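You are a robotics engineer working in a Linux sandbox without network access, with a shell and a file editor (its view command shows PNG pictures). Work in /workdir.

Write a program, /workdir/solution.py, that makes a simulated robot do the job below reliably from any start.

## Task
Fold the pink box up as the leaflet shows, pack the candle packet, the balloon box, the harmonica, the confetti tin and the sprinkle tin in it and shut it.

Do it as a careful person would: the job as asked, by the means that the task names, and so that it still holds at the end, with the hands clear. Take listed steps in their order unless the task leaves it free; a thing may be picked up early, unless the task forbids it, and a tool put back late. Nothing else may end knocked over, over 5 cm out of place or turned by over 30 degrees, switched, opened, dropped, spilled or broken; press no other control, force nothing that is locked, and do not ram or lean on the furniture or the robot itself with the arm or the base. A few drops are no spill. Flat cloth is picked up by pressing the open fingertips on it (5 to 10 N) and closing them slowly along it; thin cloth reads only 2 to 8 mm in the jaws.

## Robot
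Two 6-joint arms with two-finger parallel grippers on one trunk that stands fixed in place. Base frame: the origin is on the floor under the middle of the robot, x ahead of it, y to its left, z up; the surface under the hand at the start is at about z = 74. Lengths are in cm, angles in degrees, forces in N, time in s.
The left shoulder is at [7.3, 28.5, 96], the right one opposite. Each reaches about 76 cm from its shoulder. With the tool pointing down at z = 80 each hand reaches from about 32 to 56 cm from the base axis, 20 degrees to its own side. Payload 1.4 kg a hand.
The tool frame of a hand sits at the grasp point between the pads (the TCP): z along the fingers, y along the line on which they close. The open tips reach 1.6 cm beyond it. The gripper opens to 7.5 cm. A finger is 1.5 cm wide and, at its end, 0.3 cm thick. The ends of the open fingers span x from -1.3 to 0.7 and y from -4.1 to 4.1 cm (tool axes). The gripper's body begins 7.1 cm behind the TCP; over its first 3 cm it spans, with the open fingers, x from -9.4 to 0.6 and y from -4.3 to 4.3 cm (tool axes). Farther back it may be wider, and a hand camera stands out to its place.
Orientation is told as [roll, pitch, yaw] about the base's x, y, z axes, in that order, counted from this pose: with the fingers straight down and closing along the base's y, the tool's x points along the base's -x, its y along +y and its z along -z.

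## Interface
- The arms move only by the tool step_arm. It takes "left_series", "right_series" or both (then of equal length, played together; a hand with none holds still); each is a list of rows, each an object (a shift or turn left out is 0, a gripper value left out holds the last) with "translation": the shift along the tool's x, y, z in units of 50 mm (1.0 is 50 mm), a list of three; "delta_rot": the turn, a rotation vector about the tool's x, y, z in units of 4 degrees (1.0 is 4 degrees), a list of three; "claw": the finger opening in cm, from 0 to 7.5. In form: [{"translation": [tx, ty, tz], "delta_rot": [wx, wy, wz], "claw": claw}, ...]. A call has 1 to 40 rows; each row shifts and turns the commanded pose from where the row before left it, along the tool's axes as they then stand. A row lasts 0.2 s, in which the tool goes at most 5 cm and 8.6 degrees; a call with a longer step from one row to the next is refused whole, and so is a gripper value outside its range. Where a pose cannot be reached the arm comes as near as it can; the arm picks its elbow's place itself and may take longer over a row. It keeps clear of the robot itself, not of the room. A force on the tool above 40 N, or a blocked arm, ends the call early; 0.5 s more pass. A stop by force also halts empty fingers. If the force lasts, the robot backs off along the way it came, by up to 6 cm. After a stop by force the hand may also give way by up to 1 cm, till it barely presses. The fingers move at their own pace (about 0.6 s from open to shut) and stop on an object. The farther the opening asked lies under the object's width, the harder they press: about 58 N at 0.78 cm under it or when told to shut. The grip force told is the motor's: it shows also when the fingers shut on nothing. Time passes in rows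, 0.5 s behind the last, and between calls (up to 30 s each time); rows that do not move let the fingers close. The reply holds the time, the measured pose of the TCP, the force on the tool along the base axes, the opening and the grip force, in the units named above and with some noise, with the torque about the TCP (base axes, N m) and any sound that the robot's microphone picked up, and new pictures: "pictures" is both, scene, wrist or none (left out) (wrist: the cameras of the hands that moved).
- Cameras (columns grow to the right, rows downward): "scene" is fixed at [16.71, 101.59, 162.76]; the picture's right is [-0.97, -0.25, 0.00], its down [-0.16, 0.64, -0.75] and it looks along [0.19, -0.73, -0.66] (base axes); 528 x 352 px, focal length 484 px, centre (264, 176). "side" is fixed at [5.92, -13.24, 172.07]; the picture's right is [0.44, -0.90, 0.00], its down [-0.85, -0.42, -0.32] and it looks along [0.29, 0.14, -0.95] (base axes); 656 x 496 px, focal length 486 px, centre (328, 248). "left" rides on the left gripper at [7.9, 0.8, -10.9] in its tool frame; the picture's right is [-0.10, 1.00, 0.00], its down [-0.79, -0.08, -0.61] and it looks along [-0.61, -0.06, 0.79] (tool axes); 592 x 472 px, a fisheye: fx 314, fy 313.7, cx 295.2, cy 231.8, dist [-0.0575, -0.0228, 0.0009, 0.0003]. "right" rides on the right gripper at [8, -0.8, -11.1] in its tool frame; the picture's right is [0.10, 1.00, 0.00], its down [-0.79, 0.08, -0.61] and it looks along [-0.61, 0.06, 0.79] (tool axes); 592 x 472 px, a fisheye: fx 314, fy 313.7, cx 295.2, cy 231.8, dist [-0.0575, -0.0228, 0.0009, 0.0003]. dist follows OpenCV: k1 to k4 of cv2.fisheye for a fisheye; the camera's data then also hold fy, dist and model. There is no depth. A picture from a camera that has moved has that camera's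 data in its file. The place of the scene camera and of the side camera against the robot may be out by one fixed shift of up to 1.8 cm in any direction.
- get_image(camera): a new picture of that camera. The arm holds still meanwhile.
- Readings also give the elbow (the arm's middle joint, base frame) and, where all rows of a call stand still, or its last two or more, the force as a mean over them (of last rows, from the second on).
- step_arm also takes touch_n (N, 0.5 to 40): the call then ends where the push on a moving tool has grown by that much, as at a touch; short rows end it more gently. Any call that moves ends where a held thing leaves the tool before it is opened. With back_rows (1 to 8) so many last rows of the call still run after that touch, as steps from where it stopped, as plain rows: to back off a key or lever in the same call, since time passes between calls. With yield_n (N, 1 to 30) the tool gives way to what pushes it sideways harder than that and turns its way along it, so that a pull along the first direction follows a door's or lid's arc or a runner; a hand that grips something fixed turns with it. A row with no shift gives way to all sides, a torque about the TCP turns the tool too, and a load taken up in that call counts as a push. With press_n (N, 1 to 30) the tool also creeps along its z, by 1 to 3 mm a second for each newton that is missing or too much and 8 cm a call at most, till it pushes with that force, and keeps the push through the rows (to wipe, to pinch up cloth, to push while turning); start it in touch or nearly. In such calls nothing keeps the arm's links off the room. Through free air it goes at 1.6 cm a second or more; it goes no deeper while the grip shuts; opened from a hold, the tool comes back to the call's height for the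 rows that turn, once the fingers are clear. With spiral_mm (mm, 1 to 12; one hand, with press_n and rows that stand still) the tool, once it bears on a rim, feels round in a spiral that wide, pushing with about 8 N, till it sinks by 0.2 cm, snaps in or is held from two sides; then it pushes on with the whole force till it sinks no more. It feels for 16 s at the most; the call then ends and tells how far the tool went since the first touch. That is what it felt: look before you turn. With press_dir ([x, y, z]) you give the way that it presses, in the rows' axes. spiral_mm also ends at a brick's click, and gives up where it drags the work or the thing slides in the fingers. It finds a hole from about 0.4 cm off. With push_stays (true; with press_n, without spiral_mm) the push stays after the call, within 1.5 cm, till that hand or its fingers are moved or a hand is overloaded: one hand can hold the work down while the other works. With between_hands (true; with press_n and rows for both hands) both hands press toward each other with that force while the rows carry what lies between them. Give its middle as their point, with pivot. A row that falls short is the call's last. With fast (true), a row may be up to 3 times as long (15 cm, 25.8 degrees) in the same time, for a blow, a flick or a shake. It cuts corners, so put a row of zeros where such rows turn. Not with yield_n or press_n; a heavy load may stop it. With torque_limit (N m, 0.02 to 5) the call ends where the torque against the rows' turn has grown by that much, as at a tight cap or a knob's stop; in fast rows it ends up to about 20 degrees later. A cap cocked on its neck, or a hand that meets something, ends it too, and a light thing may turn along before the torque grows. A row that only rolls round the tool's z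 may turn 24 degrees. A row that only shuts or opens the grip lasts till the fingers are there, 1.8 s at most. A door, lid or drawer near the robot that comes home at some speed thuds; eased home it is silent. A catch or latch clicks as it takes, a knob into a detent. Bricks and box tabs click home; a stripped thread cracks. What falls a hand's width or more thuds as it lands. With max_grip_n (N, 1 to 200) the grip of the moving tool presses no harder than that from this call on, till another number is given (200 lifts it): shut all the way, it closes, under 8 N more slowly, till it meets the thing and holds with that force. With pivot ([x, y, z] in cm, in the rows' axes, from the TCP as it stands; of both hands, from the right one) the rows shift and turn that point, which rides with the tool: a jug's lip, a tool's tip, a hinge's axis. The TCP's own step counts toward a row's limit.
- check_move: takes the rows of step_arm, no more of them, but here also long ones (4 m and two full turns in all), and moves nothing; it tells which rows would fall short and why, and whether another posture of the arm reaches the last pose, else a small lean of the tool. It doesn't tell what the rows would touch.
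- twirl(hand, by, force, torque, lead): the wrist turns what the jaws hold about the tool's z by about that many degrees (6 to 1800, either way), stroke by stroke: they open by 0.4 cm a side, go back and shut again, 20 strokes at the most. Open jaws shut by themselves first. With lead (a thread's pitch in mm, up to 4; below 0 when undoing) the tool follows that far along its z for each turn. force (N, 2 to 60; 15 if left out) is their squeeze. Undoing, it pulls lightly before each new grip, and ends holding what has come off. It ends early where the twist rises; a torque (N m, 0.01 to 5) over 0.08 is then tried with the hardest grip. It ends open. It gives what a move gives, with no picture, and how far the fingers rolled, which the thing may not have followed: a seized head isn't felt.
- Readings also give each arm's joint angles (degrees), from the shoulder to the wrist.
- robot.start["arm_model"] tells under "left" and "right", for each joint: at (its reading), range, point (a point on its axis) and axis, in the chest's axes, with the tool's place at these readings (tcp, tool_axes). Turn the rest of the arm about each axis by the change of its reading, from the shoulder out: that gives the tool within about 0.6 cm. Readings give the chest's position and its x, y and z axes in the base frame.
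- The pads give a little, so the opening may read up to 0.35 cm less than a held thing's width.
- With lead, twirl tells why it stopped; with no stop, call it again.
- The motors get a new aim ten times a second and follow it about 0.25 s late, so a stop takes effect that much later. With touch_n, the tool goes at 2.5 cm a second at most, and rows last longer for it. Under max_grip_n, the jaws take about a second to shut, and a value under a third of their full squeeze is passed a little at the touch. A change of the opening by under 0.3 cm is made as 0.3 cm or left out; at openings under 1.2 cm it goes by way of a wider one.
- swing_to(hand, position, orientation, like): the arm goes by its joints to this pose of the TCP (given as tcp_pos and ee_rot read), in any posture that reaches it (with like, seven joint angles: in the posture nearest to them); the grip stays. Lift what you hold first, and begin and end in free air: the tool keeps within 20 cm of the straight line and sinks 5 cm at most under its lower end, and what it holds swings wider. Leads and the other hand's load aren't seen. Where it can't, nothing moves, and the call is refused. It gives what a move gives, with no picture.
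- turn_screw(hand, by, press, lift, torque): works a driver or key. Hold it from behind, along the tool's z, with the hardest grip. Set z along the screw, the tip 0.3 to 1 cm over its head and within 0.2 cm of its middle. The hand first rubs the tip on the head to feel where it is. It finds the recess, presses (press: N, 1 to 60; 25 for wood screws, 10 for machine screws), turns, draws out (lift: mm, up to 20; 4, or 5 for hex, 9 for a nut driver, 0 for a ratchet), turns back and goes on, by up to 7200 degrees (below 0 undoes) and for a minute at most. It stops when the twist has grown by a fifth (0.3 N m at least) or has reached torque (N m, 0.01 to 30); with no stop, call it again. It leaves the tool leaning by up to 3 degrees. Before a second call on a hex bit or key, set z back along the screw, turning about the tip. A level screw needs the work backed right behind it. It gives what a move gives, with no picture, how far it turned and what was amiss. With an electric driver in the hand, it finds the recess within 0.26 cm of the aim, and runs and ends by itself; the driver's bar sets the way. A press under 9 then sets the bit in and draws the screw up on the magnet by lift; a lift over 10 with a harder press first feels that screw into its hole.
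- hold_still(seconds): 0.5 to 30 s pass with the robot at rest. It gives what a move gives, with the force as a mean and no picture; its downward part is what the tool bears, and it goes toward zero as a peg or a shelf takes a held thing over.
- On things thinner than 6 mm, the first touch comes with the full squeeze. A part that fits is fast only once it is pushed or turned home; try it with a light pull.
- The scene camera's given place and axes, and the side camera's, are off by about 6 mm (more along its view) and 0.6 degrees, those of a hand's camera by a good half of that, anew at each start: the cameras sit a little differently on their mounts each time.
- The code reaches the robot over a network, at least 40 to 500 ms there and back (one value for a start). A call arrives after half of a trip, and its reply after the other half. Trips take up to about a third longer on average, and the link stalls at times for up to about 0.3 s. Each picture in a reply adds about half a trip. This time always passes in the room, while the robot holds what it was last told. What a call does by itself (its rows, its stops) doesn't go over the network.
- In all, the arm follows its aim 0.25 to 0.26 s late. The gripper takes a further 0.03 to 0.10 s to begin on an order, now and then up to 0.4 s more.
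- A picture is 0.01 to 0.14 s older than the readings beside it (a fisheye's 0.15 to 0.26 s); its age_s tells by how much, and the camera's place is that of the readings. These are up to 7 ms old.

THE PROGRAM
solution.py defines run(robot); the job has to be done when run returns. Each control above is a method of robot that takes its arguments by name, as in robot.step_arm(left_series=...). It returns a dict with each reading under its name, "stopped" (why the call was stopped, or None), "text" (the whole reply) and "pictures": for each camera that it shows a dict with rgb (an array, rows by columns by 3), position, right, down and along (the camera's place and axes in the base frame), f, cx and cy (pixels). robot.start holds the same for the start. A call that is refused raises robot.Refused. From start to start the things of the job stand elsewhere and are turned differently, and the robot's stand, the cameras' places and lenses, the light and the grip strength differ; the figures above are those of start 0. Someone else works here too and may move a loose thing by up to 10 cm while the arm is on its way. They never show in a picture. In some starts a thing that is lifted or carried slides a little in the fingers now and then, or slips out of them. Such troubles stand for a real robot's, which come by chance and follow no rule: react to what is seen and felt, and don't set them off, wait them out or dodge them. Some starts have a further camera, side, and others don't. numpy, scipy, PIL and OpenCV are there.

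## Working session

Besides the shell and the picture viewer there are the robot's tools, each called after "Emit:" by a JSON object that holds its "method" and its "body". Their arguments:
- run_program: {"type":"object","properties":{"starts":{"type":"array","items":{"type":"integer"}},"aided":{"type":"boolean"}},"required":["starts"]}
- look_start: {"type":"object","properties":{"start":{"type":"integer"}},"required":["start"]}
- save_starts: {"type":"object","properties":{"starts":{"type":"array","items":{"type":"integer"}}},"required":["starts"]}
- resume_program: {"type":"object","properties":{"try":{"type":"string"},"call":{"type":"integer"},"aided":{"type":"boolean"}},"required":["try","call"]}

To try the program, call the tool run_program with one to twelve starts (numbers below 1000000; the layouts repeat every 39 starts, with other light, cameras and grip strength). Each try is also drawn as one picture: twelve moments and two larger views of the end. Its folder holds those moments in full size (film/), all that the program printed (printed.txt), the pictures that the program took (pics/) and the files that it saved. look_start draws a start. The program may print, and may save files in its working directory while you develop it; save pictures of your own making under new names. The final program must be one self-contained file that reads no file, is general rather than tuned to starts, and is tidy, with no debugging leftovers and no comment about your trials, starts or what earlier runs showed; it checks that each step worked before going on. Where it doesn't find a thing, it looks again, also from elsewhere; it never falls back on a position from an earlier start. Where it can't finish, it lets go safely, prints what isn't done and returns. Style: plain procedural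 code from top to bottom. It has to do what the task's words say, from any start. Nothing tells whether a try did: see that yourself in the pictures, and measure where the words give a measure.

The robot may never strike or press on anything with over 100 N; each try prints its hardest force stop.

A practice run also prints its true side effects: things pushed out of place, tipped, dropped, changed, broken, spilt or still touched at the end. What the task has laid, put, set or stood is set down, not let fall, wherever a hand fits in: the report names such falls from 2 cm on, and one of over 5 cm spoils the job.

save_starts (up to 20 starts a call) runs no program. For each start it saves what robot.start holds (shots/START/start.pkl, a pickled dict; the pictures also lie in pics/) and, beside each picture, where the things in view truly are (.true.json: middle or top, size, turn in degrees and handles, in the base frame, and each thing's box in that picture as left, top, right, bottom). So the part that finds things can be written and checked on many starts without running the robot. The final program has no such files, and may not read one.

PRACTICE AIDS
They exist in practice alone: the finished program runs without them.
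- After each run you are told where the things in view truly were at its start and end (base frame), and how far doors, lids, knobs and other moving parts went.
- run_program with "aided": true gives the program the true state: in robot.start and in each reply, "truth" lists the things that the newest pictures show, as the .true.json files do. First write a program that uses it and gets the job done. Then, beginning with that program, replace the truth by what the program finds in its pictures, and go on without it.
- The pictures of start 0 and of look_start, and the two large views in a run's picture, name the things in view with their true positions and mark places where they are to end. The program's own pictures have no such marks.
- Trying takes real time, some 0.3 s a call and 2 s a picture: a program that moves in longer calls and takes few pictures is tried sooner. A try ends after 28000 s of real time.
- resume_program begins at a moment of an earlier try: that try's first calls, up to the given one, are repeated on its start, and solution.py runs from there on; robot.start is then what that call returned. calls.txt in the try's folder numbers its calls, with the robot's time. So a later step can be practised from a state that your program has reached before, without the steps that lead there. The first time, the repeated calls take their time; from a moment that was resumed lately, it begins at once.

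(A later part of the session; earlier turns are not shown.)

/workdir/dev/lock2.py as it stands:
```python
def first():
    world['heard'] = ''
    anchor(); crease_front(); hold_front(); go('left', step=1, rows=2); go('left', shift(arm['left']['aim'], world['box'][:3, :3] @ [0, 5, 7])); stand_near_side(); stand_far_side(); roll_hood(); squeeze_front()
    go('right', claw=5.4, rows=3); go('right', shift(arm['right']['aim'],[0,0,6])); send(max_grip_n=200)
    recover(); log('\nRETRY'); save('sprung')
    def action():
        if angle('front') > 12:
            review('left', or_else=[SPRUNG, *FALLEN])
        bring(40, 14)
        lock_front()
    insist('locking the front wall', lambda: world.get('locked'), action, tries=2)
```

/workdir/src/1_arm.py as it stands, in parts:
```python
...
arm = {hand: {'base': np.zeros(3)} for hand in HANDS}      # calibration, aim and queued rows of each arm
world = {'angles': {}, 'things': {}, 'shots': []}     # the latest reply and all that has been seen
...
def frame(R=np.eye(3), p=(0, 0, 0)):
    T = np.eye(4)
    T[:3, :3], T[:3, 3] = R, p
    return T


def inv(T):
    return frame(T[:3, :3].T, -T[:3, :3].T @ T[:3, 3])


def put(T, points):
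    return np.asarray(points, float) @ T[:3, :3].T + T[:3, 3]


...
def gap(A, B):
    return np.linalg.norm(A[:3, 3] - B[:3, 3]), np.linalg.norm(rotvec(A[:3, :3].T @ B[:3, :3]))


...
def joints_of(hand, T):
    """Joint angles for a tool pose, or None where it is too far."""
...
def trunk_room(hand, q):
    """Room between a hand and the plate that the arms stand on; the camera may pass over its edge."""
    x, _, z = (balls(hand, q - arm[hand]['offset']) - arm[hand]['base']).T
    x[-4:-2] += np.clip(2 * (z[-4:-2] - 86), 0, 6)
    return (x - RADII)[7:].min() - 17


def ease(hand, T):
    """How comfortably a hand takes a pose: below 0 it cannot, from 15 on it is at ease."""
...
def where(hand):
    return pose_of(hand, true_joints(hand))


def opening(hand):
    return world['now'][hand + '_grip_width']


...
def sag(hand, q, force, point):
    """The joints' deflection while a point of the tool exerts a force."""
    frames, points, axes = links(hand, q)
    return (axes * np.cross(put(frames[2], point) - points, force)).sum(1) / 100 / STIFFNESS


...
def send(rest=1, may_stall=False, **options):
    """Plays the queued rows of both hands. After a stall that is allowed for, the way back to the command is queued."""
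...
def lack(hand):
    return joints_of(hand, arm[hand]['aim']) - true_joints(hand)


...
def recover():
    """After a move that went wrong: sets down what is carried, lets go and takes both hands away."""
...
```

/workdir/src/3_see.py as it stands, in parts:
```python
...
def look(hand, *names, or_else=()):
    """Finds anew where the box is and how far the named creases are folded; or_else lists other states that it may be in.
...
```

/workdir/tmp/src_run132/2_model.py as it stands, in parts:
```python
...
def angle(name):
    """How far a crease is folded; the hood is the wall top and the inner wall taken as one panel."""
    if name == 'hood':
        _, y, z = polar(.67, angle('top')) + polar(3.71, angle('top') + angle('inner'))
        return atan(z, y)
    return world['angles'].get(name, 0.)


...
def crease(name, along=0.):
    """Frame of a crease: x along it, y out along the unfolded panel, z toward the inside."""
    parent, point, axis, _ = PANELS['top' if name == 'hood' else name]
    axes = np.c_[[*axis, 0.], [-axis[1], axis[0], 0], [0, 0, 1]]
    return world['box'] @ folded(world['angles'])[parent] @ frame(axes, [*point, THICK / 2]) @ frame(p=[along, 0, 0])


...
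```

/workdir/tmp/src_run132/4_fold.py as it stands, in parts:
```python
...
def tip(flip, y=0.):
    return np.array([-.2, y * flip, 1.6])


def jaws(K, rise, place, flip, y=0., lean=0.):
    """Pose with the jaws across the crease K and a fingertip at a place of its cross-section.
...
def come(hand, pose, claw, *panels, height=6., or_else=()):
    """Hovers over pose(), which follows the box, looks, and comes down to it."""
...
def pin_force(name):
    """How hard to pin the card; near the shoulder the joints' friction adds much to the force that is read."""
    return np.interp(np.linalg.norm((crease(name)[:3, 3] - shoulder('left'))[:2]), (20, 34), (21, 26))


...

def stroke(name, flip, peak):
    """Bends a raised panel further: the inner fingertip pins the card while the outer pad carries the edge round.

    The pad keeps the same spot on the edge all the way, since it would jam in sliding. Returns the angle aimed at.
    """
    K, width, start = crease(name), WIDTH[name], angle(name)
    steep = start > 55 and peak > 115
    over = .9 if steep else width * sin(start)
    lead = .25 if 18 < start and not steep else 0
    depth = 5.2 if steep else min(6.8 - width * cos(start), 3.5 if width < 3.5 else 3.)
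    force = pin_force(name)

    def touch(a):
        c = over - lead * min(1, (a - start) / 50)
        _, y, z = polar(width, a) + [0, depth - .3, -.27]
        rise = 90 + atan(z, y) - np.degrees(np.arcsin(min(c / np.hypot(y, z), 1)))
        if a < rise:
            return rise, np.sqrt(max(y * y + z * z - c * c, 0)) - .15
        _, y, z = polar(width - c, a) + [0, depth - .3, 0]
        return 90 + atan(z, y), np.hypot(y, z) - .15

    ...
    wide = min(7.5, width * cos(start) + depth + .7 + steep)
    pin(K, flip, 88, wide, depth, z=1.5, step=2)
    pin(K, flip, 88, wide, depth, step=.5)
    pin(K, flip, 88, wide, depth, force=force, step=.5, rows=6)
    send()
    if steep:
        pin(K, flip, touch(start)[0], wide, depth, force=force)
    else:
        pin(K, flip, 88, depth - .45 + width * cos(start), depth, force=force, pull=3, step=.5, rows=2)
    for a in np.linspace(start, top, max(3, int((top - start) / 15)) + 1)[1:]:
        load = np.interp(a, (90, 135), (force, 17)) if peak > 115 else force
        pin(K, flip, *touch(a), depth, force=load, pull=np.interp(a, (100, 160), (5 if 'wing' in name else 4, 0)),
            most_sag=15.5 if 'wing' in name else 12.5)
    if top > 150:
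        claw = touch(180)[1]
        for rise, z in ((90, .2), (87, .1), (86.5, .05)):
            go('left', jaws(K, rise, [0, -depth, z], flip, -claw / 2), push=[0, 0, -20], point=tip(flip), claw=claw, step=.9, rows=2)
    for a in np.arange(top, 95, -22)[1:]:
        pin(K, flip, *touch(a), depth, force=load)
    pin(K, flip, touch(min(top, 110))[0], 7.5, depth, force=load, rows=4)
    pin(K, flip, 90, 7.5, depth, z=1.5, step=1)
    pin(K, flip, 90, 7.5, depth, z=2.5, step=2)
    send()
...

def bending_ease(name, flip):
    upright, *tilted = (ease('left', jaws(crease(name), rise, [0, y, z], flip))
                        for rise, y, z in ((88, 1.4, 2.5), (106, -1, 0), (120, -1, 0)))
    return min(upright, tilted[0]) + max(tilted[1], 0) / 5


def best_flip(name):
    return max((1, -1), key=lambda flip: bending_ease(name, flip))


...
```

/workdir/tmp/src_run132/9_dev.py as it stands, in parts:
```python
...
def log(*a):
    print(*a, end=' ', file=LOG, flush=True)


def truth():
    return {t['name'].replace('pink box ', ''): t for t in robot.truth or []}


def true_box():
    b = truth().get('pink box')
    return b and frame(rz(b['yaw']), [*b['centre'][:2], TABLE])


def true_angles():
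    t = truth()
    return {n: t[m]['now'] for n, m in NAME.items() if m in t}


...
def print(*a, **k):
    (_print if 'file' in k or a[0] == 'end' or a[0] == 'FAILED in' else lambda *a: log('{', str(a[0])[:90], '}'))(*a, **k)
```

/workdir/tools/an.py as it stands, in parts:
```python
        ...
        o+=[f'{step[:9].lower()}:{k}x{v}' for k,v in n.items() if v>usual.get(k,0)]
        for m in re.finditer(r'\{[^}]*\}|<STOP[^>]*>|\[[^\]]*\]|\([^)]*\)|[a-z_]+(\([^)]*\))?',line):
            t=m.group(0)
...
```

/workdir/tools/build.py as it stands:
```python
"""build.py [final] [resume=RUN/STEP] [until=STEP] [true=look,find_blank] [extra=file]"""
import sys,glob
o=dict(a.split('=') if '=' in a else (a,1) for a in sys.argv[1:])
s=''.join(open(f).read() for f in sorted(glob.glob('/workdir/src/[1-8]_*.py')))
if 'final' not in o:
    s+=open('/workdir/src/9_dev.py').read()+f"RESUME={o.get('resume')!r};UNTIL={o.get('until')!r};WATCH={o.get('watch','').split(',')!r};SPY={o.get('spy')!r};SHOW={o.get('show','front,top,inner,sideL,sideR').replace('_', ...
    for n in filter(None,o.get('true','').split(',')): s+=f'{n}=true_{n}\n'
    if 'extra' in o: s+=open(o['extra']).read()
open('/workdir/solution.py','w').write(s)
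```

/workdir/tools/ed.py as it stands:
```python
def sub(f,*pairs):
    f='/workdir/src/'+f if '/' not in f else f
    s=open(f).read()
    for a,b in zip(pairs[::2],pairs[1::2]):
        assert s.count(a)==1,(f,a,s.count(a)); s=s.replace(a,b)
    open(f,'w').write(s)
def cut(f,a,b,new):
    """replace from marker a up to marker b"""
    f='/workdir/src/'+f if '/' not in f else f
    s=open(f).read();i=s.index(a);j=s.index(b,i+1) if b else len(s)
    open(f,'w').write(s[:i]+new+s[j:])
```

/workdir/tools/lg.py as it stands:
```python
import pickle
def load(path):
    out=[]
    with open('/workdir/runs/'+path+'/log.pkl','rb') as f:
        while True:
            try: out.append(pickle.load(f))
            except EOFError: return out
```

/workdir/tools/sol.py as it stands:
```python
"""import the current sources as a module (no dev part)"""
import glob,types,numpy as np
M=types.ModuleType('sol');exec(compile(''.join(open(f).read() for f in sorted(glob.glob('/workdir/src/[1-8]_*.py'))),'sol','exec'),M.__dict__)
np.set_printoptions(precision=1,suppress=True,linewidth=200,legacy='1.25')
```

```bash
cd /workdir; for s in 69 261; do echo == $s; cut -c1-2500 runs/133_start$s/trace.txt; done; echo; grep -E "^(RAISE_SIDES|CLOSE_FRONT)" runs/133_start222/trace.txt | cut -c1-1800
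```

```text
== 69

PREPARE 0: c c c c c c c c c c c scan_table 
CLEAR_WAY 43: move_thing(confetti tin) (con0.1) (con0.4) move_thing(balloon box) (spr0.3 con0.6 bal0.2 har0.2) (can0.5 con0.8 bal0.6) move_thing(sprinkle tin) () scan_table (con0.3 bal0.3) (can0.9 con1.0 spr0.7 har0.7) { clearing the table: there is no way to take the sprinkle tin } recover move_thing(harmonica) (con0.5 har0.3) { clearing the table: row 1 (row 1: the arm would meet the robot's body; short by 1.0 cm and } recover move_thing(harmonica) (con0.5 har0.4) (can0.7 con0.9 har0.8) move_thing(sprinkle tin) { clearing the table: there is no way to take the sprinkle tin } recover move_thing(sprinkle tin) { clearing the table: there is no way to take the sprinkle tin } recover move_thing(sprinkle tin) { clearing the table: there is no way to take the sprinkle tin } recover move_thing(sprinkle tin) { clearing the table: there is no way to take the sprinkle tin } recover 
FAILED clearing the table ['clear_way', 'insist'] recover 
== 261

PREPARE 0: c c c c c c c c c c c c scan_table 
CLEAR_WAY 50: move_thing(harmonica) (con0.7 can0.7 spr0.8 har0.5) (har1.0 bal1.0) 
RAISE_SIDES 59: [61 @52,8/-30] [63 sL=2] prise(sideL) [71 sL=11] stroke(sideL) >50 [74 sL=15] stroke(sideL) <STOP 75 stopped in row 6 (left hand): the force on the tool passed its limit a> { folding the sideL: stopped in row 6 (left hand): the force on the tool passed its limit at } recover [84 sL=14] stroke(sideL) >56 [87 sL=21] stroke(sideL) >65 [90 sL=28 @53,8/-31] carry(sideL) [95 sL=30 @45,27/-1 e1.1] [97 e0.9] [99 sL=30 @45,27/-2 e0.8] stroke(sideL) >97 [102 sL=33 @46,27/-1 e0.9] stroke(sideL) >104 [105 sL=34 @49,27/0 e0.8] stroke(sideL) >106 [108 sL=34 @51,28/1 e0.8] stroke(sideL) <STOP 110 stopped in row 14 (left hand): the force on the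 tool passed its limit > { folding the sideL: stopped in row 14 (left hand): the force on the tool passed its limit a } recover [117 @52,28/2 e0.7] [119 sL=31 e0.7] stroke(sideL) <STOP 121 stopped in row 16 (left hand): the force on the tool passed its limit > { folding the sideL: stopped in row 16 (left hand): the force on the tool passed its limit a } recover [128 @56,28/0 e0.7] [130 e0.7] [132 sL=37 e0.6] stroke(sideL) <STOP 134 stopped in row 13 (left hand): the force on the tool passed its limit > { folding the sideL: stopped in row 13 (left hand): the force on the tool passed its limit a } recover [141 @59,28/1] [145 sL=43] stroke(sideL) >91 [148 sL=44 @60,28/0] stroke(sideL) <STOP 150 stopped in row 13 (left hand): the force on the tool passed its limit > { folding the sideL: stopped in row 13 (left hand): the force on the tool passed its limit a } recover [157 @65,27/-1] [161 sL=44] stroke(sideL) >72 [164 sL=44 @65,27/-2] stroke(sideL) >71 [167 sL=44 @65,27/-3] stroke(sideL) >69 [170 sL=44] stroke(sideL) >69 [173 sL=44] stroke(sideL) >68 [176 sL=44 @66,27/-3] stroke(sideL) >68 [179 sL=44 @65,27/-3] stroke(sideL) >68 [182 sL=44] stroke(sideL) >69 [185 sL=43] stroke(sideL) >68 [188 sL=44 @66,27/-3] stroke(sideL) >67 [191 sL=44] stroke(sideL) >67 [194 sL=44 @65,27/-3] stroke(sideL) >68 [197 sL=44 @65,27/-4] stroke(sideL) <STOP 198 stopped in row 6 (left hand): the force on the tool passed its limit a> { folding the sideL: stopped in row 6 (left hand): the force on the tool passed its limit at } recover [205 @66,27/-4] [207 sL=44] stroke(sideL) >66 [210 sL=44 @66,28/-3] stroke(sideL) >67 [213 sL=44 @65,28/-3] stroke(sideL) >68 [216 sL=44 @66,28/-4] 
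FAILED folding the sideL ['raise_sides', 'bend', 'insist'] recover 

RAISE_SIDES 57: [59 @52,8/-31] [61 sL=4(0)] prise(sideL) [70 sL=10] stroke(sideL) >49 [73 sL=17] stroke(sideL) >59 [76 sL=24] stroke(sideL) <STOP 78 stopped in row 13 (left hand): the force on the tool passed its limit > { folding the sideL: stopped in row 13 (left hand): the force on the tool passed its limit a } recover [85 @53,7/-31] [87 sL=30 e0.6] carry(sideL) [89 @54,7/-31] [92 sL=30 @45,27/-1] [94 e0.6] [96 sL=30 e0.6] stroke(sideL) >98 [99 sL=44 @45,28/-1 e0.6] stroke(sideL) >111 [102 sL=51 e0.6] stroke(sideL) >111 [105 sL=55 e0.6] carry(sideL) [107 e0.6] [110 sL=54 @40,27/0 e0.6] [112 @41,28/-0] [114 sR=2 @41,28/0] prise(sideR) [120 sR=10 @41,28/-0] stroke(sideR) >48 [123 sR=12 @39,28/-0] stroke(sideR) >52 [126 sR=16 @38,28/-1] stroke(sideR) >58 [129 sR=20 @37,28/-2] stroke(sideR) >82 [132 sR=28 @34,28/-4] carry(sideL) [135 e0.7] [138 sL=55 @39,27/1 e0.7] [140 @40,28/1] [142 sR=28] stroke(sideR) >94 [145 sR=43 @38,28/-0] stroke(sideR) >110 [148 sR=53 @37,28/-0] stroke(sideR) >111 [151 sR=54 @35,28/-1] 
CLOSE_FRONT 199: carry(sideL) [204 sL=54 @41,14/1] c c c c c c c c c anchor crease_front [229 @41,14/2] swing(right) >79 hold_front [240 top=54(44) @41,14/1] stand_near_side [249 @41,15/1] stand_far_side [255 sL=77 @41,14/1] [262 sR=77] roll_hood swing(left) >234 squeeze_front catch_tabs <click, click> press_home [299 @40,14/3] [306 @40,14/2] 
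```

```bash
cd /workdir && export OMP_NUM_THREADS=1 && cat tools/w.py && python tools/w.py 133_start261 96 135 sL left
```

```text
"""w.py RUN FROM TO names [hand]: true angles per call, box pose, fingertip in the box frame"""
import sys,glob,pickle;sys.path.insert(0,'/workdir/tools')
from lg import load
from sol import *
N={'sL':'left side','sR':'right side','feL':'left front ear','feR':'right front ear','beL':'left back ear','beR':'right back ear','fr':'front wall','top':'wall top','in':'inner wall','back':'back wall','lid':'lid','flap':'lid flap','wL':'left lid wing','wR':'right lid wing'}
run,a,b,names=sys.argv[1],int(sys.argv[2]),int(sys.argv[3]),sys.argv[4].split(',');hands=sys.argv[5].split(',') if sys.argv[5:] else []
L=load(run);g=np.eye(4);off={h:np.zeros(6) for h in M.HANDS};B=None
cks=[pickle.load(open(f,'rb')) for f in glob.glob(f'/workdir/runs/{run}/*.ck')]
if cks:
    ck=min(cks,key=lambda c:abs(c[2]-a));g=ck[1].get('gauge',g);off={h:ck[0][h]["offset"] for h in M.HANDS}
    for h in M.HANDS: M.arm[h]["base"]=ck[0][h].get("base",np.zeros(3))
for e in L:
    if e[0]!='call' or not a<=e[1]<=b or e[2]=='get_image':continue
    r=e[4];t={x['name'].replace('pink box ',''):x for x in r.get('truth') or []};p=t.get('pink box')
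    if p:B=g@M.frame(M.rz(p['yaw']),[*p['centre'][:2],74])
    o=[str(e[1])]+[f"{n}={t[N[n]]['now']:.0f}" for n in names if N[n] in t]+(['@%.1f,%.1f/%.0f'%(*p['centre'][:2],p['yaw'])+(' t%d'%p['tilt'] if p['tilt']>1 else '')] if p else [])
    for h in hands:
        if h+'_series' in e[3] and B is not None:
            T=M.inv(B)@M.pose_of(h,np.delete(np.array(r[h+'_joint angles']),2)+off[h])
            o.append(h[0]+'%.1f,%.1f,%.1f'%tuple(M.put(T,[0,0,1.6]))+' F%d,%d,%d'%tuple(-np.round(B[:3,:3].T@r[h+'_contact_force']))+' w%.1f'%r[h+'_grip_width'])
    print(*o,(r['stopped'] or '')[22:60],r.get('heard') or '')
96 sL=29 @45.0,26.4/-2 l-11.0,1.0,7.4 F1,-1,0 w7.5  
98 sL=29 @45.0,26.4/-2 l-11.2,0.8,2.5 F1,-1,-1 w7.5  
100 sL=29 @45.0,26.4/-2 l-11.3,0.7,-0.6 F-2,2,-19 w7.1  
101 sL=33 @46.6,26.6/-1 l-12.2,0.8,2.5 F-1,0,1 w7.5  
103 sL=33 @46.6,26.6/-1 l-11.2,1.0,-0.7 F-1,0,-21 w7.0  
104 sL=34 @48.8,26.8/-1 l-12.4,0.7,2.8 F-1,0,1 w7.5  
106 sL=34 @48.8,26.8/-1 l-11.2,0.9,-0.7 F-1,0,-22 w7.0  
107 sL=34 @51.0,27.1/0 l-12.5,0.6,2.7 F-1,0,1 w7.5  
109 sL=34 @51.0,27.1/0 l-11.1,0.8,-0.8 F-2,0,-20 w6.9  
110 sL=30 @52.4,27.3/1 l-11.5,0.5,0.9 F-1,1,-2 w3.5 t hand): the force on the tool passed  
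111 sL=30 @52.5,27.3/1 l-10.8,0.6,8.4 F-1,0,0 w5.0  
112 sL=30 @52.5,27.3/1  
113 sL=30 @52.5,27.3/1  
114 sL=30 @52.5,27.3/1 l-20.0,11.7,16.3 F-1,0,0 w5.0  
115 sL=30 @52.5,27.3/1  
116 sL=30 @52.5,27.3/1 l-12.4,0.6,7.3 F0,0,-1 w7.5  
118 sL=30 @52.5,27.3/1 l-10.8,0.6,2.5 F1,0,0 w7.5  
120 sL=30 @52.5,27.3/1 l-11.2,0.7,-0.8 F-1,-1,-22 w7.1  
121 sL=37 @54.9,27.3/0 l-10.3,0.5,1.2 F-3,0,-2 w4.8 t hand): the force on the tool passed  
122 sL=37 @55.6,27.1/0 l-11.3,0.8,8.6 F-2,0,1 w6.3  
123 sL=37 @55.6,27.1/0  
124 sL=37 @55.6,27.1/0  
125 sL=37 @55.6,27.1/0 l-23.3,11.4,16.3 F-2,0,0 w6.3  
126 sL=37 @55.6,27.1/0  
127 sL=37 @55.6,27.1/0 l-14.2,0.6,7.2 F0,-1,0 w7.5  
129 sL=37 @55.6,27.1/0 l-10.9,0.9,7.3 F1,0,-1 w7.5  
131 sL=37 @55.6,27.1/0 l-10.9,0.7,2.5 F0,1,-1 w7.5  
133 sL=37 @55.6,27.1/0 l-10.9,0.5,-1.0 F-3,-1,-24 w6.9  
134 sL=73 @57.0,27.0/-1 l-9.3,0.3,0.9 F1,1,0 w4.7 t hand): the force on the tool passed  
135 sL=43 @59.1,27.2/0 l-11.2,0.4,8.4 F-2,0,0 w6.2  
```

```bash
cd /workdir && for f in runs/1{29,30,31,33}_start*/trace.txt; do echo -n "$(echo $f | cut -d/ -f2) L$(( $(echo $f | sed 's/.*start\([0-9]*\).*/\1/') % 39 )) "; grep -E "^RAISE_SIDES" $f | sed -E 's/\{[^}]*\}//g; s/<STOP[^>]*>/!/g' | grep -oE "(s[LR]=[0-9]+|!|carry|prise)" | sed 's/sL=//; s/sR=/r/; s/carry/C/; s/prise/P/' | tr '\n' ' ' | cut -c1-150; echo; done
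```

```text
129_start101 L23 r1 P r10 r17 r22 r36 r56 C r56 2 P 11 19 30 ! 30 45 56 

129_start105 L27 3 P 8 ! 9 16 24 29 C C 31 30 34 49 53 54 C 51 C 52 r3 P r8 r15 r17 r21 C 55 r21 r30 ! r30 C 55 r30 r43 r53 r55 

129_start42 L3 P 11 18 35 54 C 54 r1 P r10 r16 r19 r33 r49 r56 

129_start43 L4 2 P 12 17 25 41 54 C 54 r2 P r11 r18 r28 r42 r55 

129_start44 L5 r1 P r10 r17 r24 r37 r55 C r56 3 P 9 15 23 37 53 56 

129_start45 L6 5 11 16 23 36 49 56 C 57 r2 P r10 r18 r33 r49 ! r59 

129_start46 L7 2 P 11 17 19 31 46 54 C 54 r1 P r9 r16 r20 ! r30 r46 r59 

129_start48 L9 1 P 11 19 34 51 60 C 60 r2 P r11 r18 r20 r27 r42 C 60 r42 r55 

129_start50 L11 
129_start51 L12 2 P 10 20 35 54 C 55 r4 P r10 r16 r23 r33 r49 r64 

129_start53 L14 2 P 11 19 36 53 56 C 56 r1 P r10 r19 r33 r49 r61 

129_start88 L10 2 P 11 18 25 38 54 C 54 r2 P r8 r16 r19 r22 C 54 r22 r29 r45 C 54 r45 r60 

130_start144 L27 2 P 10 17 24 29 C 30 29 30 30 ! 30 ! 29 29 30 30 30 29 30 29 30 30 30 30 30 29 30 29 30 29 30 30 

130_start55 L16 3 P 12 20 35 53 C 54 r2 P r10 r16 r21 r37 r55 

130_start56 L17 1 P 11 18 24 40 54 C 54 r1 P r8 r10 r19 r29 ! r30 r44 C 54 r43 r54 

130_start57 L18 3 P 10 17 23 38 55 r3 P r10 r17 r24 r33 C 56 r33 r50 r61 

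130_start58 L19 3 P 9 18 25 37 C 37 37 53 54 C 54 r3 P r11 r17 r25 r40 r57 

130_start59 L20 3 P 10 17 25 41 53 C 53 r2 P r11 r20 r31 r47 C 53 r47 r61 

130_start60 L21 2 P 10 ! 13 22 26 37 50 59 C 60 r2 P r12 r16 r23 r32 r48 C 60 r48 r61 

130_start61 L22 4 P 11 20 36 53 C 54 r2 P r9 r16 r20 r33 r51 r57 

130_start63 L24 2 P 11 19 34 49 57 C 58 r3 P r11 r16 r22 ! r23 r38 r53 

130_start83 L5 r1 P r11 r19 r35 r54 C r55 3 P 11 20 36 52 53 

130_start87 L9 0 P 11 19 36 54 C 54 r0 P r9 r18 r33 r51 r57 

130_start89 L11 P 11 18 26 34 C 34 34 51 57 C 56 r1 P r11 ! r11 r18 r21 ! r25 r35 C 57 r36 r53 r60 

131_start183 L27 2 P 10 14 14 17 24 ! 30 C 33 33 48 52 53 54 C 54 r2 P r9 r13 r18 r31 C 54 r31 r45 r58 

131_start64 L25 4 P 12 17 24 ! 24 36 36 53 C 53 r1 P r9 r15 r19 r29 r46 C 53 r46 r58 

131_start65 L26 1 P 11 20 31 C 32 31 47 59 C 60 r1 P r11 r18 r34 r51 r58 

131_start67 L28 2 P 10 19 36 36 ! 36 54 C 55 r1 P r10 r19 r33 r51 r60 

131_start68 L29 4 P 11 19 38 38 55 C 55 r1 P r10 r18 r23 r39 r55 

131_start70 L31 4 P 8 18 24 31 C 31 30 45 52 53 C 54 r3 P r11 r20 r32 r50 r59 

131_start72 L33 3 P 11 20 25 34 C 35 34 50 56 C 57 r2 P r11 r20 r27 r33 C 58 r34 r51 r62 

131_start73 L34 1 P 11 20 38 37 53 C 54 r1 P r10 r20 r36 r55 

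131_start74 L35 0 P 11 20 35 34 52 61 C 62 r2 P r10 r17 r22 r34 r51 r59 

131_start75 L36 3 P 11 19 36 37 54 C 54 r2 P r10 r16 r24 r39 r53 C 55 r52 r62 

131_start76 L37 3 P 10 19 33 33 45 56 C 57 r2 P r10 r17 r22 ! r23 r36 r54 

131_start77 L38 2 P 10 20 36 35 51 55 C 56 r1 P r10 r17 r24 ! r33 r52 r58 

133_start222 L27 4 P 10 17 24 ! 30 C 30 30 44 51 55 C 54 r2 P r10 r12 r16 r20 r28 C 55 r28 r43 r53 r54 

133_start261 L27 2 P 11 15 ! 14 21 28 C 30 30 33 34 34 ! 31 ! 37 ! 43 44 ! 44 44 44 44 44 44 44 44 43 44 44 44 44 ! 44 44 44 44 

133_start69 L30 
133_start78 L0 3 P 11 19 34 34 ! 34 51 63 C 63 r2 P r9 r16 r21 r33 r50 r63 
```

```bash
cd /workdir; python tools/w.py 133_start222 97 104 sL left; python tools/w.py 133_start222 121 150 sR left | grep -v "^[0-9]* sR=[0-9]* @[0-9.,/-]* *$"
```

```text
97 sL=30 @44.8,27.4/-1 l-11.9,-0.5,-0.6 F-1,0,-18 w7.1  
98 sL=44 @45.2,27.6/0 l-11.2,-0.4,2.7 F0,0,1 w7.5  
100 sL=44 @45.2,27.6/0 l-11.6,-0.1,-0.6 F-2,1,-17 w6.6  
101 sL=51 @45.2,27.6/0 l-10.9,-0.2,2.6 F0,0,1 w7.5  
103 sL=51 @45.2,27.6/0 l-11.3,-0.0,-0.6 F-1,-1,-17 w6.2  
104 sL=54 @45.1,27.6/0 l-10.9,-0.2,2.7 F0,0,2 w7.5  
121 sR=9 @40.3,27.4/1 l10.3,0.2,-0.8 F2,1,-22 w7.5  
122 sR=11 @39.1,27.5/0 l11.5,1.0,2.6 F0,0,2 w7.5  
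124 sR=11 @39.1,27.5/0 l10.0,0.2,-0.8 F1,0,-24 w7.5  
125 sR=15 @37.8,27.6/-1 l11.5,1.2,2.7 F1,0,1 w7.5  
127 sR=15 @37.8,27.6/-1 l10.0,0.1,-0.8 F0,1,-23 w7.5  
128 sR=20 @36.5,27.7/-1 l11.6,0.7,2.6 F0,0,1 w7.5  
130 sR=20 @36.5,27.7/-1 l10.1,0.1,-0.7 F-2,0,-25 w7.5  
131 sR=28 @33.8,28.0/-3 l13.1,0.8,2.7 F0,0,1 w7.5  
133 @33.8,28.0/-3 l-11.3,0.3,7.7 F0,0,0 w4.5  
134 @33.8,28.0/-3 l-11.2,0.3,7.7 F-1,0,0 w4.5  
136 @34.8,28.0/-3 l-10.4,-0.3,1.1 F1,-1,-2 w0.2  
137 @39.6,27.2/1 l-11.9,-0.3,7.6 F0,1,1 w4.5  
139 sR=28 @39.6,27.2/1 l10.4,-0.2,7.3 F2,-1,-1 w7.5  
141 sR=28 @39.6,27.2/1 l11.0,0.4,2.7 F-1,0,0 w7.5  
143 sR=28 @39.6,27.2/1 l10.2,0.4,-0.8 F-1,0,-24 w7.2  
144 sR=43 @37.6,27.4/0 l12.5,0.5,3.2 F-1,0,1 w7.5  
146 sR=43 @37.6,27.4/0 l9.8,0.2,-0.7 F0,-1,-24 w6.6  
147 sR=53 @36.5,27.4/0 l11.6,1.1,2.8 F0,-1,0 w7.5  
149 sR=53 @36.5,27.4/0 l9.4,0.2,-0.7 F0,-1,-23 w6.1  
150 sR=54 @35.3,27.6/-1 l11.4,0.8,2.5 F-1,-1,0 w7.5  
```

```bash
cd /workdir && ls runs/133_start261/*.ck | xargs -n1 basename | head -12 | tr '\n' ' '; ls runs/133_start222/*.ck | xargs -n1 basename | grep -E "^1[0-4]" | tr '\n' ' '
python - <<'E'
s=open('/workdir/src/4_fold.py').read()
i=s.index('def stroke(');j=s.index('def bending_ease')
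t=s[i:j].replace('def stroke(name, flip, peak):','def stroke(name, flip, peak, LEAD=.25, SPAN=50, PULL=4, MORE=0, SPLIT=False, PRE=.45):').replace('lead = .25 if','lead = LEAD if').replace('(a - start) / 50','(a - start) / SPAN').replace("(5 if 'wing' in name else 4, 0)","(PULL, 0)").replace('force = pin_force(name)','force = pin_force(name) + MORE').replace('depth - .45 +','depth - PRE +')
t=t.replace("""else 12.5)
""","""else 12.5)
        if SPLIT: tell(name, a)
""").replace("""    for a in np.linspace(start, top""","""    if SPLIT: tell(name, start)
    for a in np.linspace(start, top""")
open('/workdir/dev/str0.py','w').write(t+'''
def tell(name, a):
    send(rest=0); t=true_angles(); b=truth().get('pink box'); n=world['now']; B=world['gauge'] @ true_box()
    log(f"\\n  a{a:.0f} {t.get(name,0):.0f} @%.1f,%.1f" % tuple(b['centre'][:2]), put(inv(B) @ where('left'), tip(FLIP, -opening('left')/2)), 'F', -np.round(n['left_contact_force']), 'w%.1f g%.0f' % (opening('left'), n['left_grasp_force']), 'lack', lack('left'))

def trial(name, **k):
    global FLIP
    FLIP = flip = best_flip(name); log('\\n', k, 'flip', flip)
    def ready(): return jaws(crease(name), 90, [0, -2.4, 2.5], flip, -3.75)
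    try:
        if gap(arm['left']['aim'], ready())[0] > 3.5:
            come('left', ready, 7.5, height=4); send(); look('left', name)
        stroke(name, flip, 110, **k); look('left', name)
    except Trouble as why:
        recover()
''')
open('/workdir/dev/str.py','w').write(open('/workdir/dev/str0.py').read()+'''
def first():
    trial('sideL', SPLIT=True)
    if angle('sideL') < 45: trial('sideL', LEAD=.7, SPAN=25)
    if angle('sideL') < 45: trial('sideL', LEAD=.7, SPAN=25, SPLIT=True)
''')
E
python tools/build.py resume=133_start261/99_stroke until=first extra=dev/str.py
```

```text
102_stroke.ck 105_stroke.ck 108_stroke.ck 119_stroke.ck 132_stroke.ck 145_stroke.ck 148_stroke.ck 161_stroke.ck 164_stroke.ck 167_stroke.ck 170_stroke.ck 173_stroke.ck 102_stroke.ck 114_prise.ck 120_stroke.ck 123_stroke.ck 126_stroke.ck 129_stroke.ck 132_carry.ck 142_stroke.ck 145_stroke.ck 148_stroke.ck xargs: basename: terminated by signal 13
```

Emit:
{"method": "resume_program", "body": {"try": "133_start261", "call": 99, "aided": true}}

```text
start 261: the program ran to its end; ended at 332 s after 25 calls; force stops 2, the hardest at 40 N; side effects: none; picture: runs/134_start261/film.png
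truly, at the start (base frame, cm): pink box middle [52.2, 7.9, 74.1], turned -31.0 degrees; candle packet middle [40.2, -17.9, 74.8], turned -82.0 degrees; pink box inside top [52.3, 8.1, 74.3], turned -31.0 degrees; balloon box middle [54.1, -18.9, 74.9], turned -130.0 degrees; harmonica middle [35.4, -6.2, 74.8], turned -176.0 degrees; confetti tin middle [35.1, -25.1, 74.8], turned -19.0 degrees; sprinkle tin middle [42.3, -30.7, 74.9], turned 160.0 degrees; pink box left front ear middle [37.8, 6.3, 74.1], turned to 0.0 degrees (shut 90.0, open 0.0); pink box left side middle [42.2, 13.8, 74.1], turned to 0.0 degrees (shut 90.0, open 0.0); pink box inner wall middle [45.5, -3.4, 74.1], turned to 0.0 degrees (shut 90.0, open 0.0); pink box wall top middle [46.7, -1.5, 74.1], turned to -0.0 degrees (shut 90.0, open 0.0); pink box front wall middle [47.8, 0.5, 74.1], turned to -0.0 degrees (shut 90.0, open 0.0); pink box left back ear middle [46.6, 21.2, 74.1], turned to 0.0 degrees (shut 90.0, open 0.0); pink box right front ear middle [57.7, -5.5, 74.1], turned to 0.0 degrees (shut 90.0, open 0.0); pink box back wall middle [56.6, 15.3, 74.1], turned to -0.0 degrees (shut 90.0, open 0.0); pink box left lid wing middle [51.8, 28.0, 74.1], turned to 0.0 degrees (shut 90.0, open 0.0)
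truly, at the end (base frame, cm): pink box middle [48.6, 26.7, 74.1], turned -1.0 degrees; candle packet middle [40.2, -17.9, 74.8], turned -82.0 degrees; pink box inside top [48.6, 26.9, 74.3], turned -1.0 degrees; balloon box middle [54.1, -18.9, 74.9], turned -130.0 degrees; harmonica middle [52.1, -27.7, 74.8], turned -177.0 degrees; confetti tin middle [35.1, -25.1, 74.8], turned -19.0 degrees; sprinkle tin middle [42.3, -30.7, 74.9], turned 160.0 degrees; pink box left side middle [37.4, 26.9, 75.3], turned to 36.1 degrees (shut 90.0, open 0.0); pink box left front ear middle [37.3, 18.1, 75.3], turned to 0.0 degrees (shut 90.0, open 0.0); pink box left back ear middle [37.5, 35.4, 75.3], turned to 0.0 degrees (shut 90.0, open 0.0); pink box front wall middle [48.5, 18.1, 74.2], turned to 0.0 degrees (shut 90.0, open 0.0); pink box back wall middle [48.7, 35.4, 74.2], turned to 0.0 degrees (shut 90.0, open 0.0); pink box wall top middle [48.5, 15.8, 74.2], turned to 0.0 degrees (shut 90.0, open 0.0); pink box inner wall middle [48.5, 13.6, 74.2], turned to 0.0 degrees (shut 90.0, open 0.0); pink box left lid wing middle [38.2, 43.9, 74.2], turned to 0.0 degrees (shut 90.0, open 0.0); pink box lid middle [48.8, 43.5, 74.2], turned to -0.0 degrees (shut 90.0, open 0.0)
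truly, parts that move: pink box left front ear turns from 90 (shut) to 0 (open) degrees: 0 at the start, 0 to 0 on the way, 0 at the end; pink box left side turns from 90 (shut) to 0 (open) degrees: 0 at the start, 0 to 72 on the way, 36.1 at the end; pink box inner wall turns from 90 (shut) to 0 (open) degrees: 0 at the start, 0 to 0 on the way, 0 at the end; pink box wall top turns from 90 (shut) to 0 (open) degrees: -0 at the start, -0 to -0 on the way, 0 at the end; pink box front wall turns from 90 (shut) to 0 (open) degrees: -0 at the start, -0 to 0.4 on the way, 0 at the end; pink box left back ear turns from 90 (shut) to 0 (open) degrees: 0 at the start, 0 to 0 on the way, 0 at the end; pink box right front ear turns from 90 (shut) to 0 (open) degrees: 0 at the start, 0 to 0 on the way, 0 at the end; pink box back wall turns from 90 (shut) to 0 (open) degrees: -0 at the start, -0 to 0.1 on the way, 0 at the end
end 124 {'sL': 36}
```

```bash
cd /workdir && cut -c1-250 runs/134_start261/trace.txt
```

```text
FIRST 99: 
 {'SPLIT': True} flip 1 
  a30 30 @44.8,26.4 [-7.   1.2 -0.4] F [  3.  -1. -21.] w5.9 g0 lack [-0.  -0.8 -0.3 -0.3 -0.8 -0.5] 
  a46 46 @44.8,26.4 [-7.   1.1 -0.4] F [  7.  -0. -22.] w5.5 g0 lack [ 0.1 -0.8 -0.6  0.3 -0.5 -0.5] 
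  a63 59 @44.9,26.4 [-7.1  1.1 -0.4] F [  7.  -1. -19.] w5.2 g0 lack [ 0.2 -0.7 -0.9  0.6 -0.5 -0.4] 
  a80 68 @45.3,26.5 [-7.7  1.  -0.4] F [  7.  -1. -12.] w4.5 g0 lack [ 0.2 -0.5 -1.2  0.5 -0.3 -0.3] <STOP 105 stopped in row 2 (left hand): the force on the tool passed its limit a> recover 
 {'LEAD': 0.7, 'SPAN': 25} flip 1 [112 @47,27/-1 e0.9] [114 sL=31 e0.9] [117 sL=35 @47,27/-0 e0.9] 
 {'LEAD': 0.7, 'SPAN': 25, 'SPLIT': True} flip 1 
  a35 35 @47.4,26.7 [-7.2  1.1 -0.5] F [  4.   1. -21.] w5.8 g0 lack [-0.  -0.9 -0.3 -0.6 -0.7 -0.2] 
  a54 52 @47.4,26.7 [-7.1  1.1 -0.5] F [  7.  -1. -22.] w5.4 g0 lack [ 0.1 -0.8 -0.7  0.2 -0.4 -0.3] 
  a73 69 @47.5,26.7 [-7.3  1.  -0.4] F [  6.  -0. -14.] w4.7 g0 lack [ 0.1 -0.7 -1.1  0.4 -0.2 -0.3] 
  a92 72 @48.3,26.7 [-8.3  1.  -0.4] F [  6.  -1. -10.] w4.0 g0 lack [ 0.1 -0.7 -1.1 -0.  -0.3 -0.2] [124 sL=36 @49,27/0 e0.9] 
```

```bash
cd /workdir && export OMP_NUM_THREADS=1 && cat > tmp/t10.py <<'E'
import sys,glob,pickle,time;sys.path.insert(0,'/workdir/tools')
from sol import *
a,w,n=pickle.load(open('runs/133_start261/99_stroke.ck','rb'));M.arm.update(a);M.world.update(w)
print(a['left']['offset'].round(1))
for x,y in ((45,27),(42,27),(40,27),(38,27),(40,20)):
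  M.world['box']=M.frame(p=[x,y,74]);K=M.crease('sideL')
  for flip in (1,-1):
    print(x,y,flip,'pin',round(M.pin_force('sideL')),'be',round(M.bending_ease('sideL',flip),1))
    if x in (45,40) and y==27:
     for rise,claw in ((88,5.9),(100,5.4),(110,5),(120,4.3),(125,3.5)):
      T=M.jaws(K,rise,[0,-3,.07],flip,-claw/2);q=M.joints_of('left',T)
      if q is None: continue
      s=M.sag('left',q,K[:3,:3]@[0,-4,-M.pin_force('sideL')],M.tip(flip,-claw/2))
      print('   ',rise,q.round(),s.round(1),'ease',round(M.ease('left',T),1),'tr',round(M.trunk_room('left',q+s),1))
E
python tmp/t10.py
```

```text
[ 0.9  0.6 -0.1  5.1 -0.1  4.1]
45 27 1 pin 24 be 18.0
    88 [  0.  22. 136.  20.  90.  90.] [-0.1  4.2  1.8 -0.6  5.7  0.8] ease 15 tr 10.2
    100 [  0.  30. 122.  38.  90.  90.] [-0.1  4.2  1.3 -8.3  5.5  1.9] ease 15 tr 15.1
    110 [  0.  38. 109.  53.  90.  90.] [ -0.1   4.2   0.8 -14.4   5.    2.9] ease 15 tr 19.0
    120 [ 0. 48. 95. 67. 90. 90.] [ -0.1   4.2   0.4 -20.2   4.5   3.7] ease 15 tr 22.6
    125 [ 0. 54. 86. 75. 90. 90.] [ -0.1   4.2   0.1 -23.1   4.1   4.1] ease 13.4 tr 24.4
45 27 -1 pin 24 be 18.0
    88 [ 17.  24. 133.  21.  91. -73.] [-0.1  4.2  1.7 -2.3 -5.7 -0.8] ease 15 tr 10.6
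    100 [ 15.  32. 119.  39.  87. -75.] [-0.1  4.2  1.3 -9.5 -4.  -1.9] ease 15 tr 15.2
    110 [ 14.  40. 106.  54.  85. -77.] [ -0.1   4.2   0.8 -15.4  -2.8  -2.9] ease 15 tr 19.0
    120 [ 13.  50.  92.  68.  84. -79.] [ -0.1   4.2   0.4 -21.   -1.8  -3.7] ease 15 tr 22.5
    125 [ 12.  55.  83.  76.  83. -80.] [ -0.1   4.2   0.1 -23.8  -1.3  -4.1] ease 12.3 tr 24.3
42 27 1 pin 23 be 18.0
42 27 -1 pin 23 be 18.0
40 27 1 pin 22 be 18.0
    88 [  0.  14. 149.  15.  90.  90.] [-0.1  3.1  1.3 -1.   5.3  0.8] ease 15 tr 5.9
    100 [  0.  22. 135.  33.  90.  90.] [-0.1  3.1  0.8 -8.1  5.   1.9] ease 15 tr 10.7
    110 [  0.  31. 123.  46.  90.  90.] [ -0.1   3.1   0.3 -13.8   4.6   2.7] ease 15 tr 14.4
    120 [  0.  40. 110.  59.  90.  90.] [ -0.1   3.1  -0.2 -19.1   4.1   3.5] ease 15 tr 18.0
    125 [  0.  46. 104.  66.  90.  90.] [ -0.1   3.1  -0.4 -21.7   3.8   3.8] ease 15 tr 19.8
40 27 -1 pin 22 be 18.0
    88 [ 21.  17. 145.  17.  91. -69.] [-0.1  3.1  1.2 -2.8 -5.1 -0.8] ease 15 tr 6.2
    100 [ 18.  24. 131.  34.  87. -72.] [-0.1  3.1  0.7 -9.4 -3.3 -1.9] ease 15 tr 10.7
    110 [ 16.  32. 120.  47.  85. -75.] [ -0.1   3.1   0.3 -14.7  -2.1  -2.7] ease 15 tr 14.3
    120 [ 14.  42. 108.  60.  83. -77.] [ -0.1   3.1  -0.2 -19.9  -1.2  -3.5] ease 15 tr 17.8
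    125 [ 14.  47. 101.  67.  82. -79.] [ -0.1   3.1  -0.4 -22.4  -0.8  -3.8] ease 15 tr 19.5
38 27 1 pin 21 be 18.0
38 27 -1 pin 21 be 18.0
40 20 1 pin 23 be 12.0
40 20 -1 pin 23 be 18.0
```

```bash
cd /workdir && python - <<'E'
import sys;sys.path.insert(0,'tools')
from ed import *
sub('/workdir/dev/str0.py','PRE=.45):','PRE=.45, SAG=12.5, DEEP=3.):',"else 12.5)","else SAG)","3.5 if width < 3.5 else 3.)","3.5 if width < 3.5 else DEEP)")
open('/workdir/dev/str.py','w').write(open('/workdir/dev/str0.py').read()+'''
def first():
    trial('sideL', SAG=17, DEEP=4, SPLIT=True)
    trial('sideL', SAG=17, DEEP=4)
''')
E
python tools/build.py resume=133_start261/99_stroke until=first extra=dev/str.py
```

```text
(no output)
```

Emit:
{"method": "resume_program", "body": {"try": "133_start261", "call": 99, "aided": true}}

```text
start 261: the program ran to its end; ended at 306 s after 12 calls; force stops 0; side effects: none; picture: runs/135_start261/film.png
truly, at the start (base frame, cm): pink box middle [52.2, 7.9, 74.1], turned -31.0 degrees; candle packet middle [40.2, -17.9, 74.8], turned -82.0 degrees; pink box inside top [52.3, 8.1, 74.3], turned -31.0 degrees; balloon box middle [54.1, -18.9, 74.9], turned -130.0 degrees; harmonica middle [35.4, -6.2, 74.8], turned -176.0 degrees; confetti tin middle [35.1, -25.1, 74.8], turned -19.0 degrees; sprinkle tin middle [42.3, -30.7, 74.9], turned 160.0 degrees; pink box left front ear middle [37.8, 6.3, 74.1], turned to 0.0 degrees (shut 90.0, open 0.0); pink box left side middle [42.2, 13.8, 74.1], turned to 0.0 degrees (shut 90.0, open 0.0); pink box inner wall middle [45.5, -3.4, 74.1], turned to 0.0 degrees (shut 90.0, open 0.0); pink box wall top middle [46.7, -1.5, 74.1], turned to -0.0 degrees (shut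 90.0, open 0.0); pink box front wall middle [47.8, 0.5, 74.1], turned to -0.0 degrees (shut 90.0, open 0.0); pink box left back ear middle [46.6, 21.2, 74.1], turned to 0.0 degrees (shut 90.0, open 0.0); pink box right front ear middle [57.7, -5.5, 74.1], turned to 0.0 degrees (shut 90.0, open 0.0); pink box back wall middle [56.6, 15.3, 74.1], turned to -0.0 degrees (shut 90.0, open 0.0); pink box left lid wing middle [51.8, 28.0, 74.1], turned to 0.0 degrees (shut 90.0, open 0.0)
truly, at the end (base frame, cm): pink box middle [47.1, 26.8, 74.2], turned -1.0 degrees; candle packet middle [40.2, -17.9, 74.8], turned -82.0 degrees; pink box inside top [47.1, 26.9, 74.3], turned -1.0 degrees; balloon box middle [54.1, -18.9, 74.9], turned -130.0 degrees; harmonica middle [52.1, -27.7, 74.8], turned -177.0 degrees; confetti tin middle [35.1, -25.1, 74.8], turned -19.0 degrees; sprinkle tin middle [42.3, -30.7, 74.9], turned 160.0 degrees; pink box left side middle [36.2, 26.9, 75.7], turned to 51.8 degrees (shut 90.0, open 0.0); pink box left front ear middle [36.1, 18.2, 75.7], turned to 0.0 degrees (shut 90.0, open 0.0); pink box left back ear middle [36.3, 35.5, 75.7], turned to 0.0 degrees (shut 90.0, open 0.0); pink box front wall middle [47.0, 18.1, 74.2], turned to 0.0 degrees (shut 90.0, open 0.0); pink box back wall middle [47.2, 35.4, 74.2], turned to -0.0 degrees (shut 90.0, open 0.0); pink box wall top middle [46.9, 15.8, 74.2], turned to 0.0 degrees (shut 90.0, open 0.0); pink box inner wall middle [46.9, 13.6, 74.2], turned to 0.0 degrees (shut 90.0, open 0.0); pink box left lid wing middle [36.7, 43.9, 74.2], turned to 0.0 degrees (shut 90.0, open 0.0); pink box lid middle [47.3, 43.5, 74.2], turned to 0.0 degrees (shut 90.0, open 0.0)
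truly, parts that move: pink box left front ear turns from 90 (shut) to 0 (open) degrees: 0 at the start, 0 to 0 on the way, 0 at the end; pink box left side turns from 90 (shut) to 0 (open) degrees: 0 at the start, 0 to 74.7 on the way, 51.8 at the end; pink box inner wall turns from 90 (shut) to 0 (open) degrees: 0 at the start, 0 to 0 on the way, 0 at the end; pink box wall top turns from 90 (shut) to 0 (open) degrees: -0 at the start, -0 to -0 on the way, 0 at the end; pink box front wall turns from 90 (shut) to 0 (open) degrees: -0 at the start, -0 to -0 on the way, 0 at the end; pink box left back ear turns from 90 (shut) to 0 (open) degrees: 0 at the start, 0 to 0 on the way, 0 at the end; pink box right front ear turns from 90 (shut) to 0 (open) degrees: 0 at the start, 0 to 0 on the way, 0 at the end; pink box back wall turns from 90 (shut) to 0 (open) degrees: -0 at the start, -0 to 0.1 on the way, -0 at the end
end 111 {'sL': 52}
```

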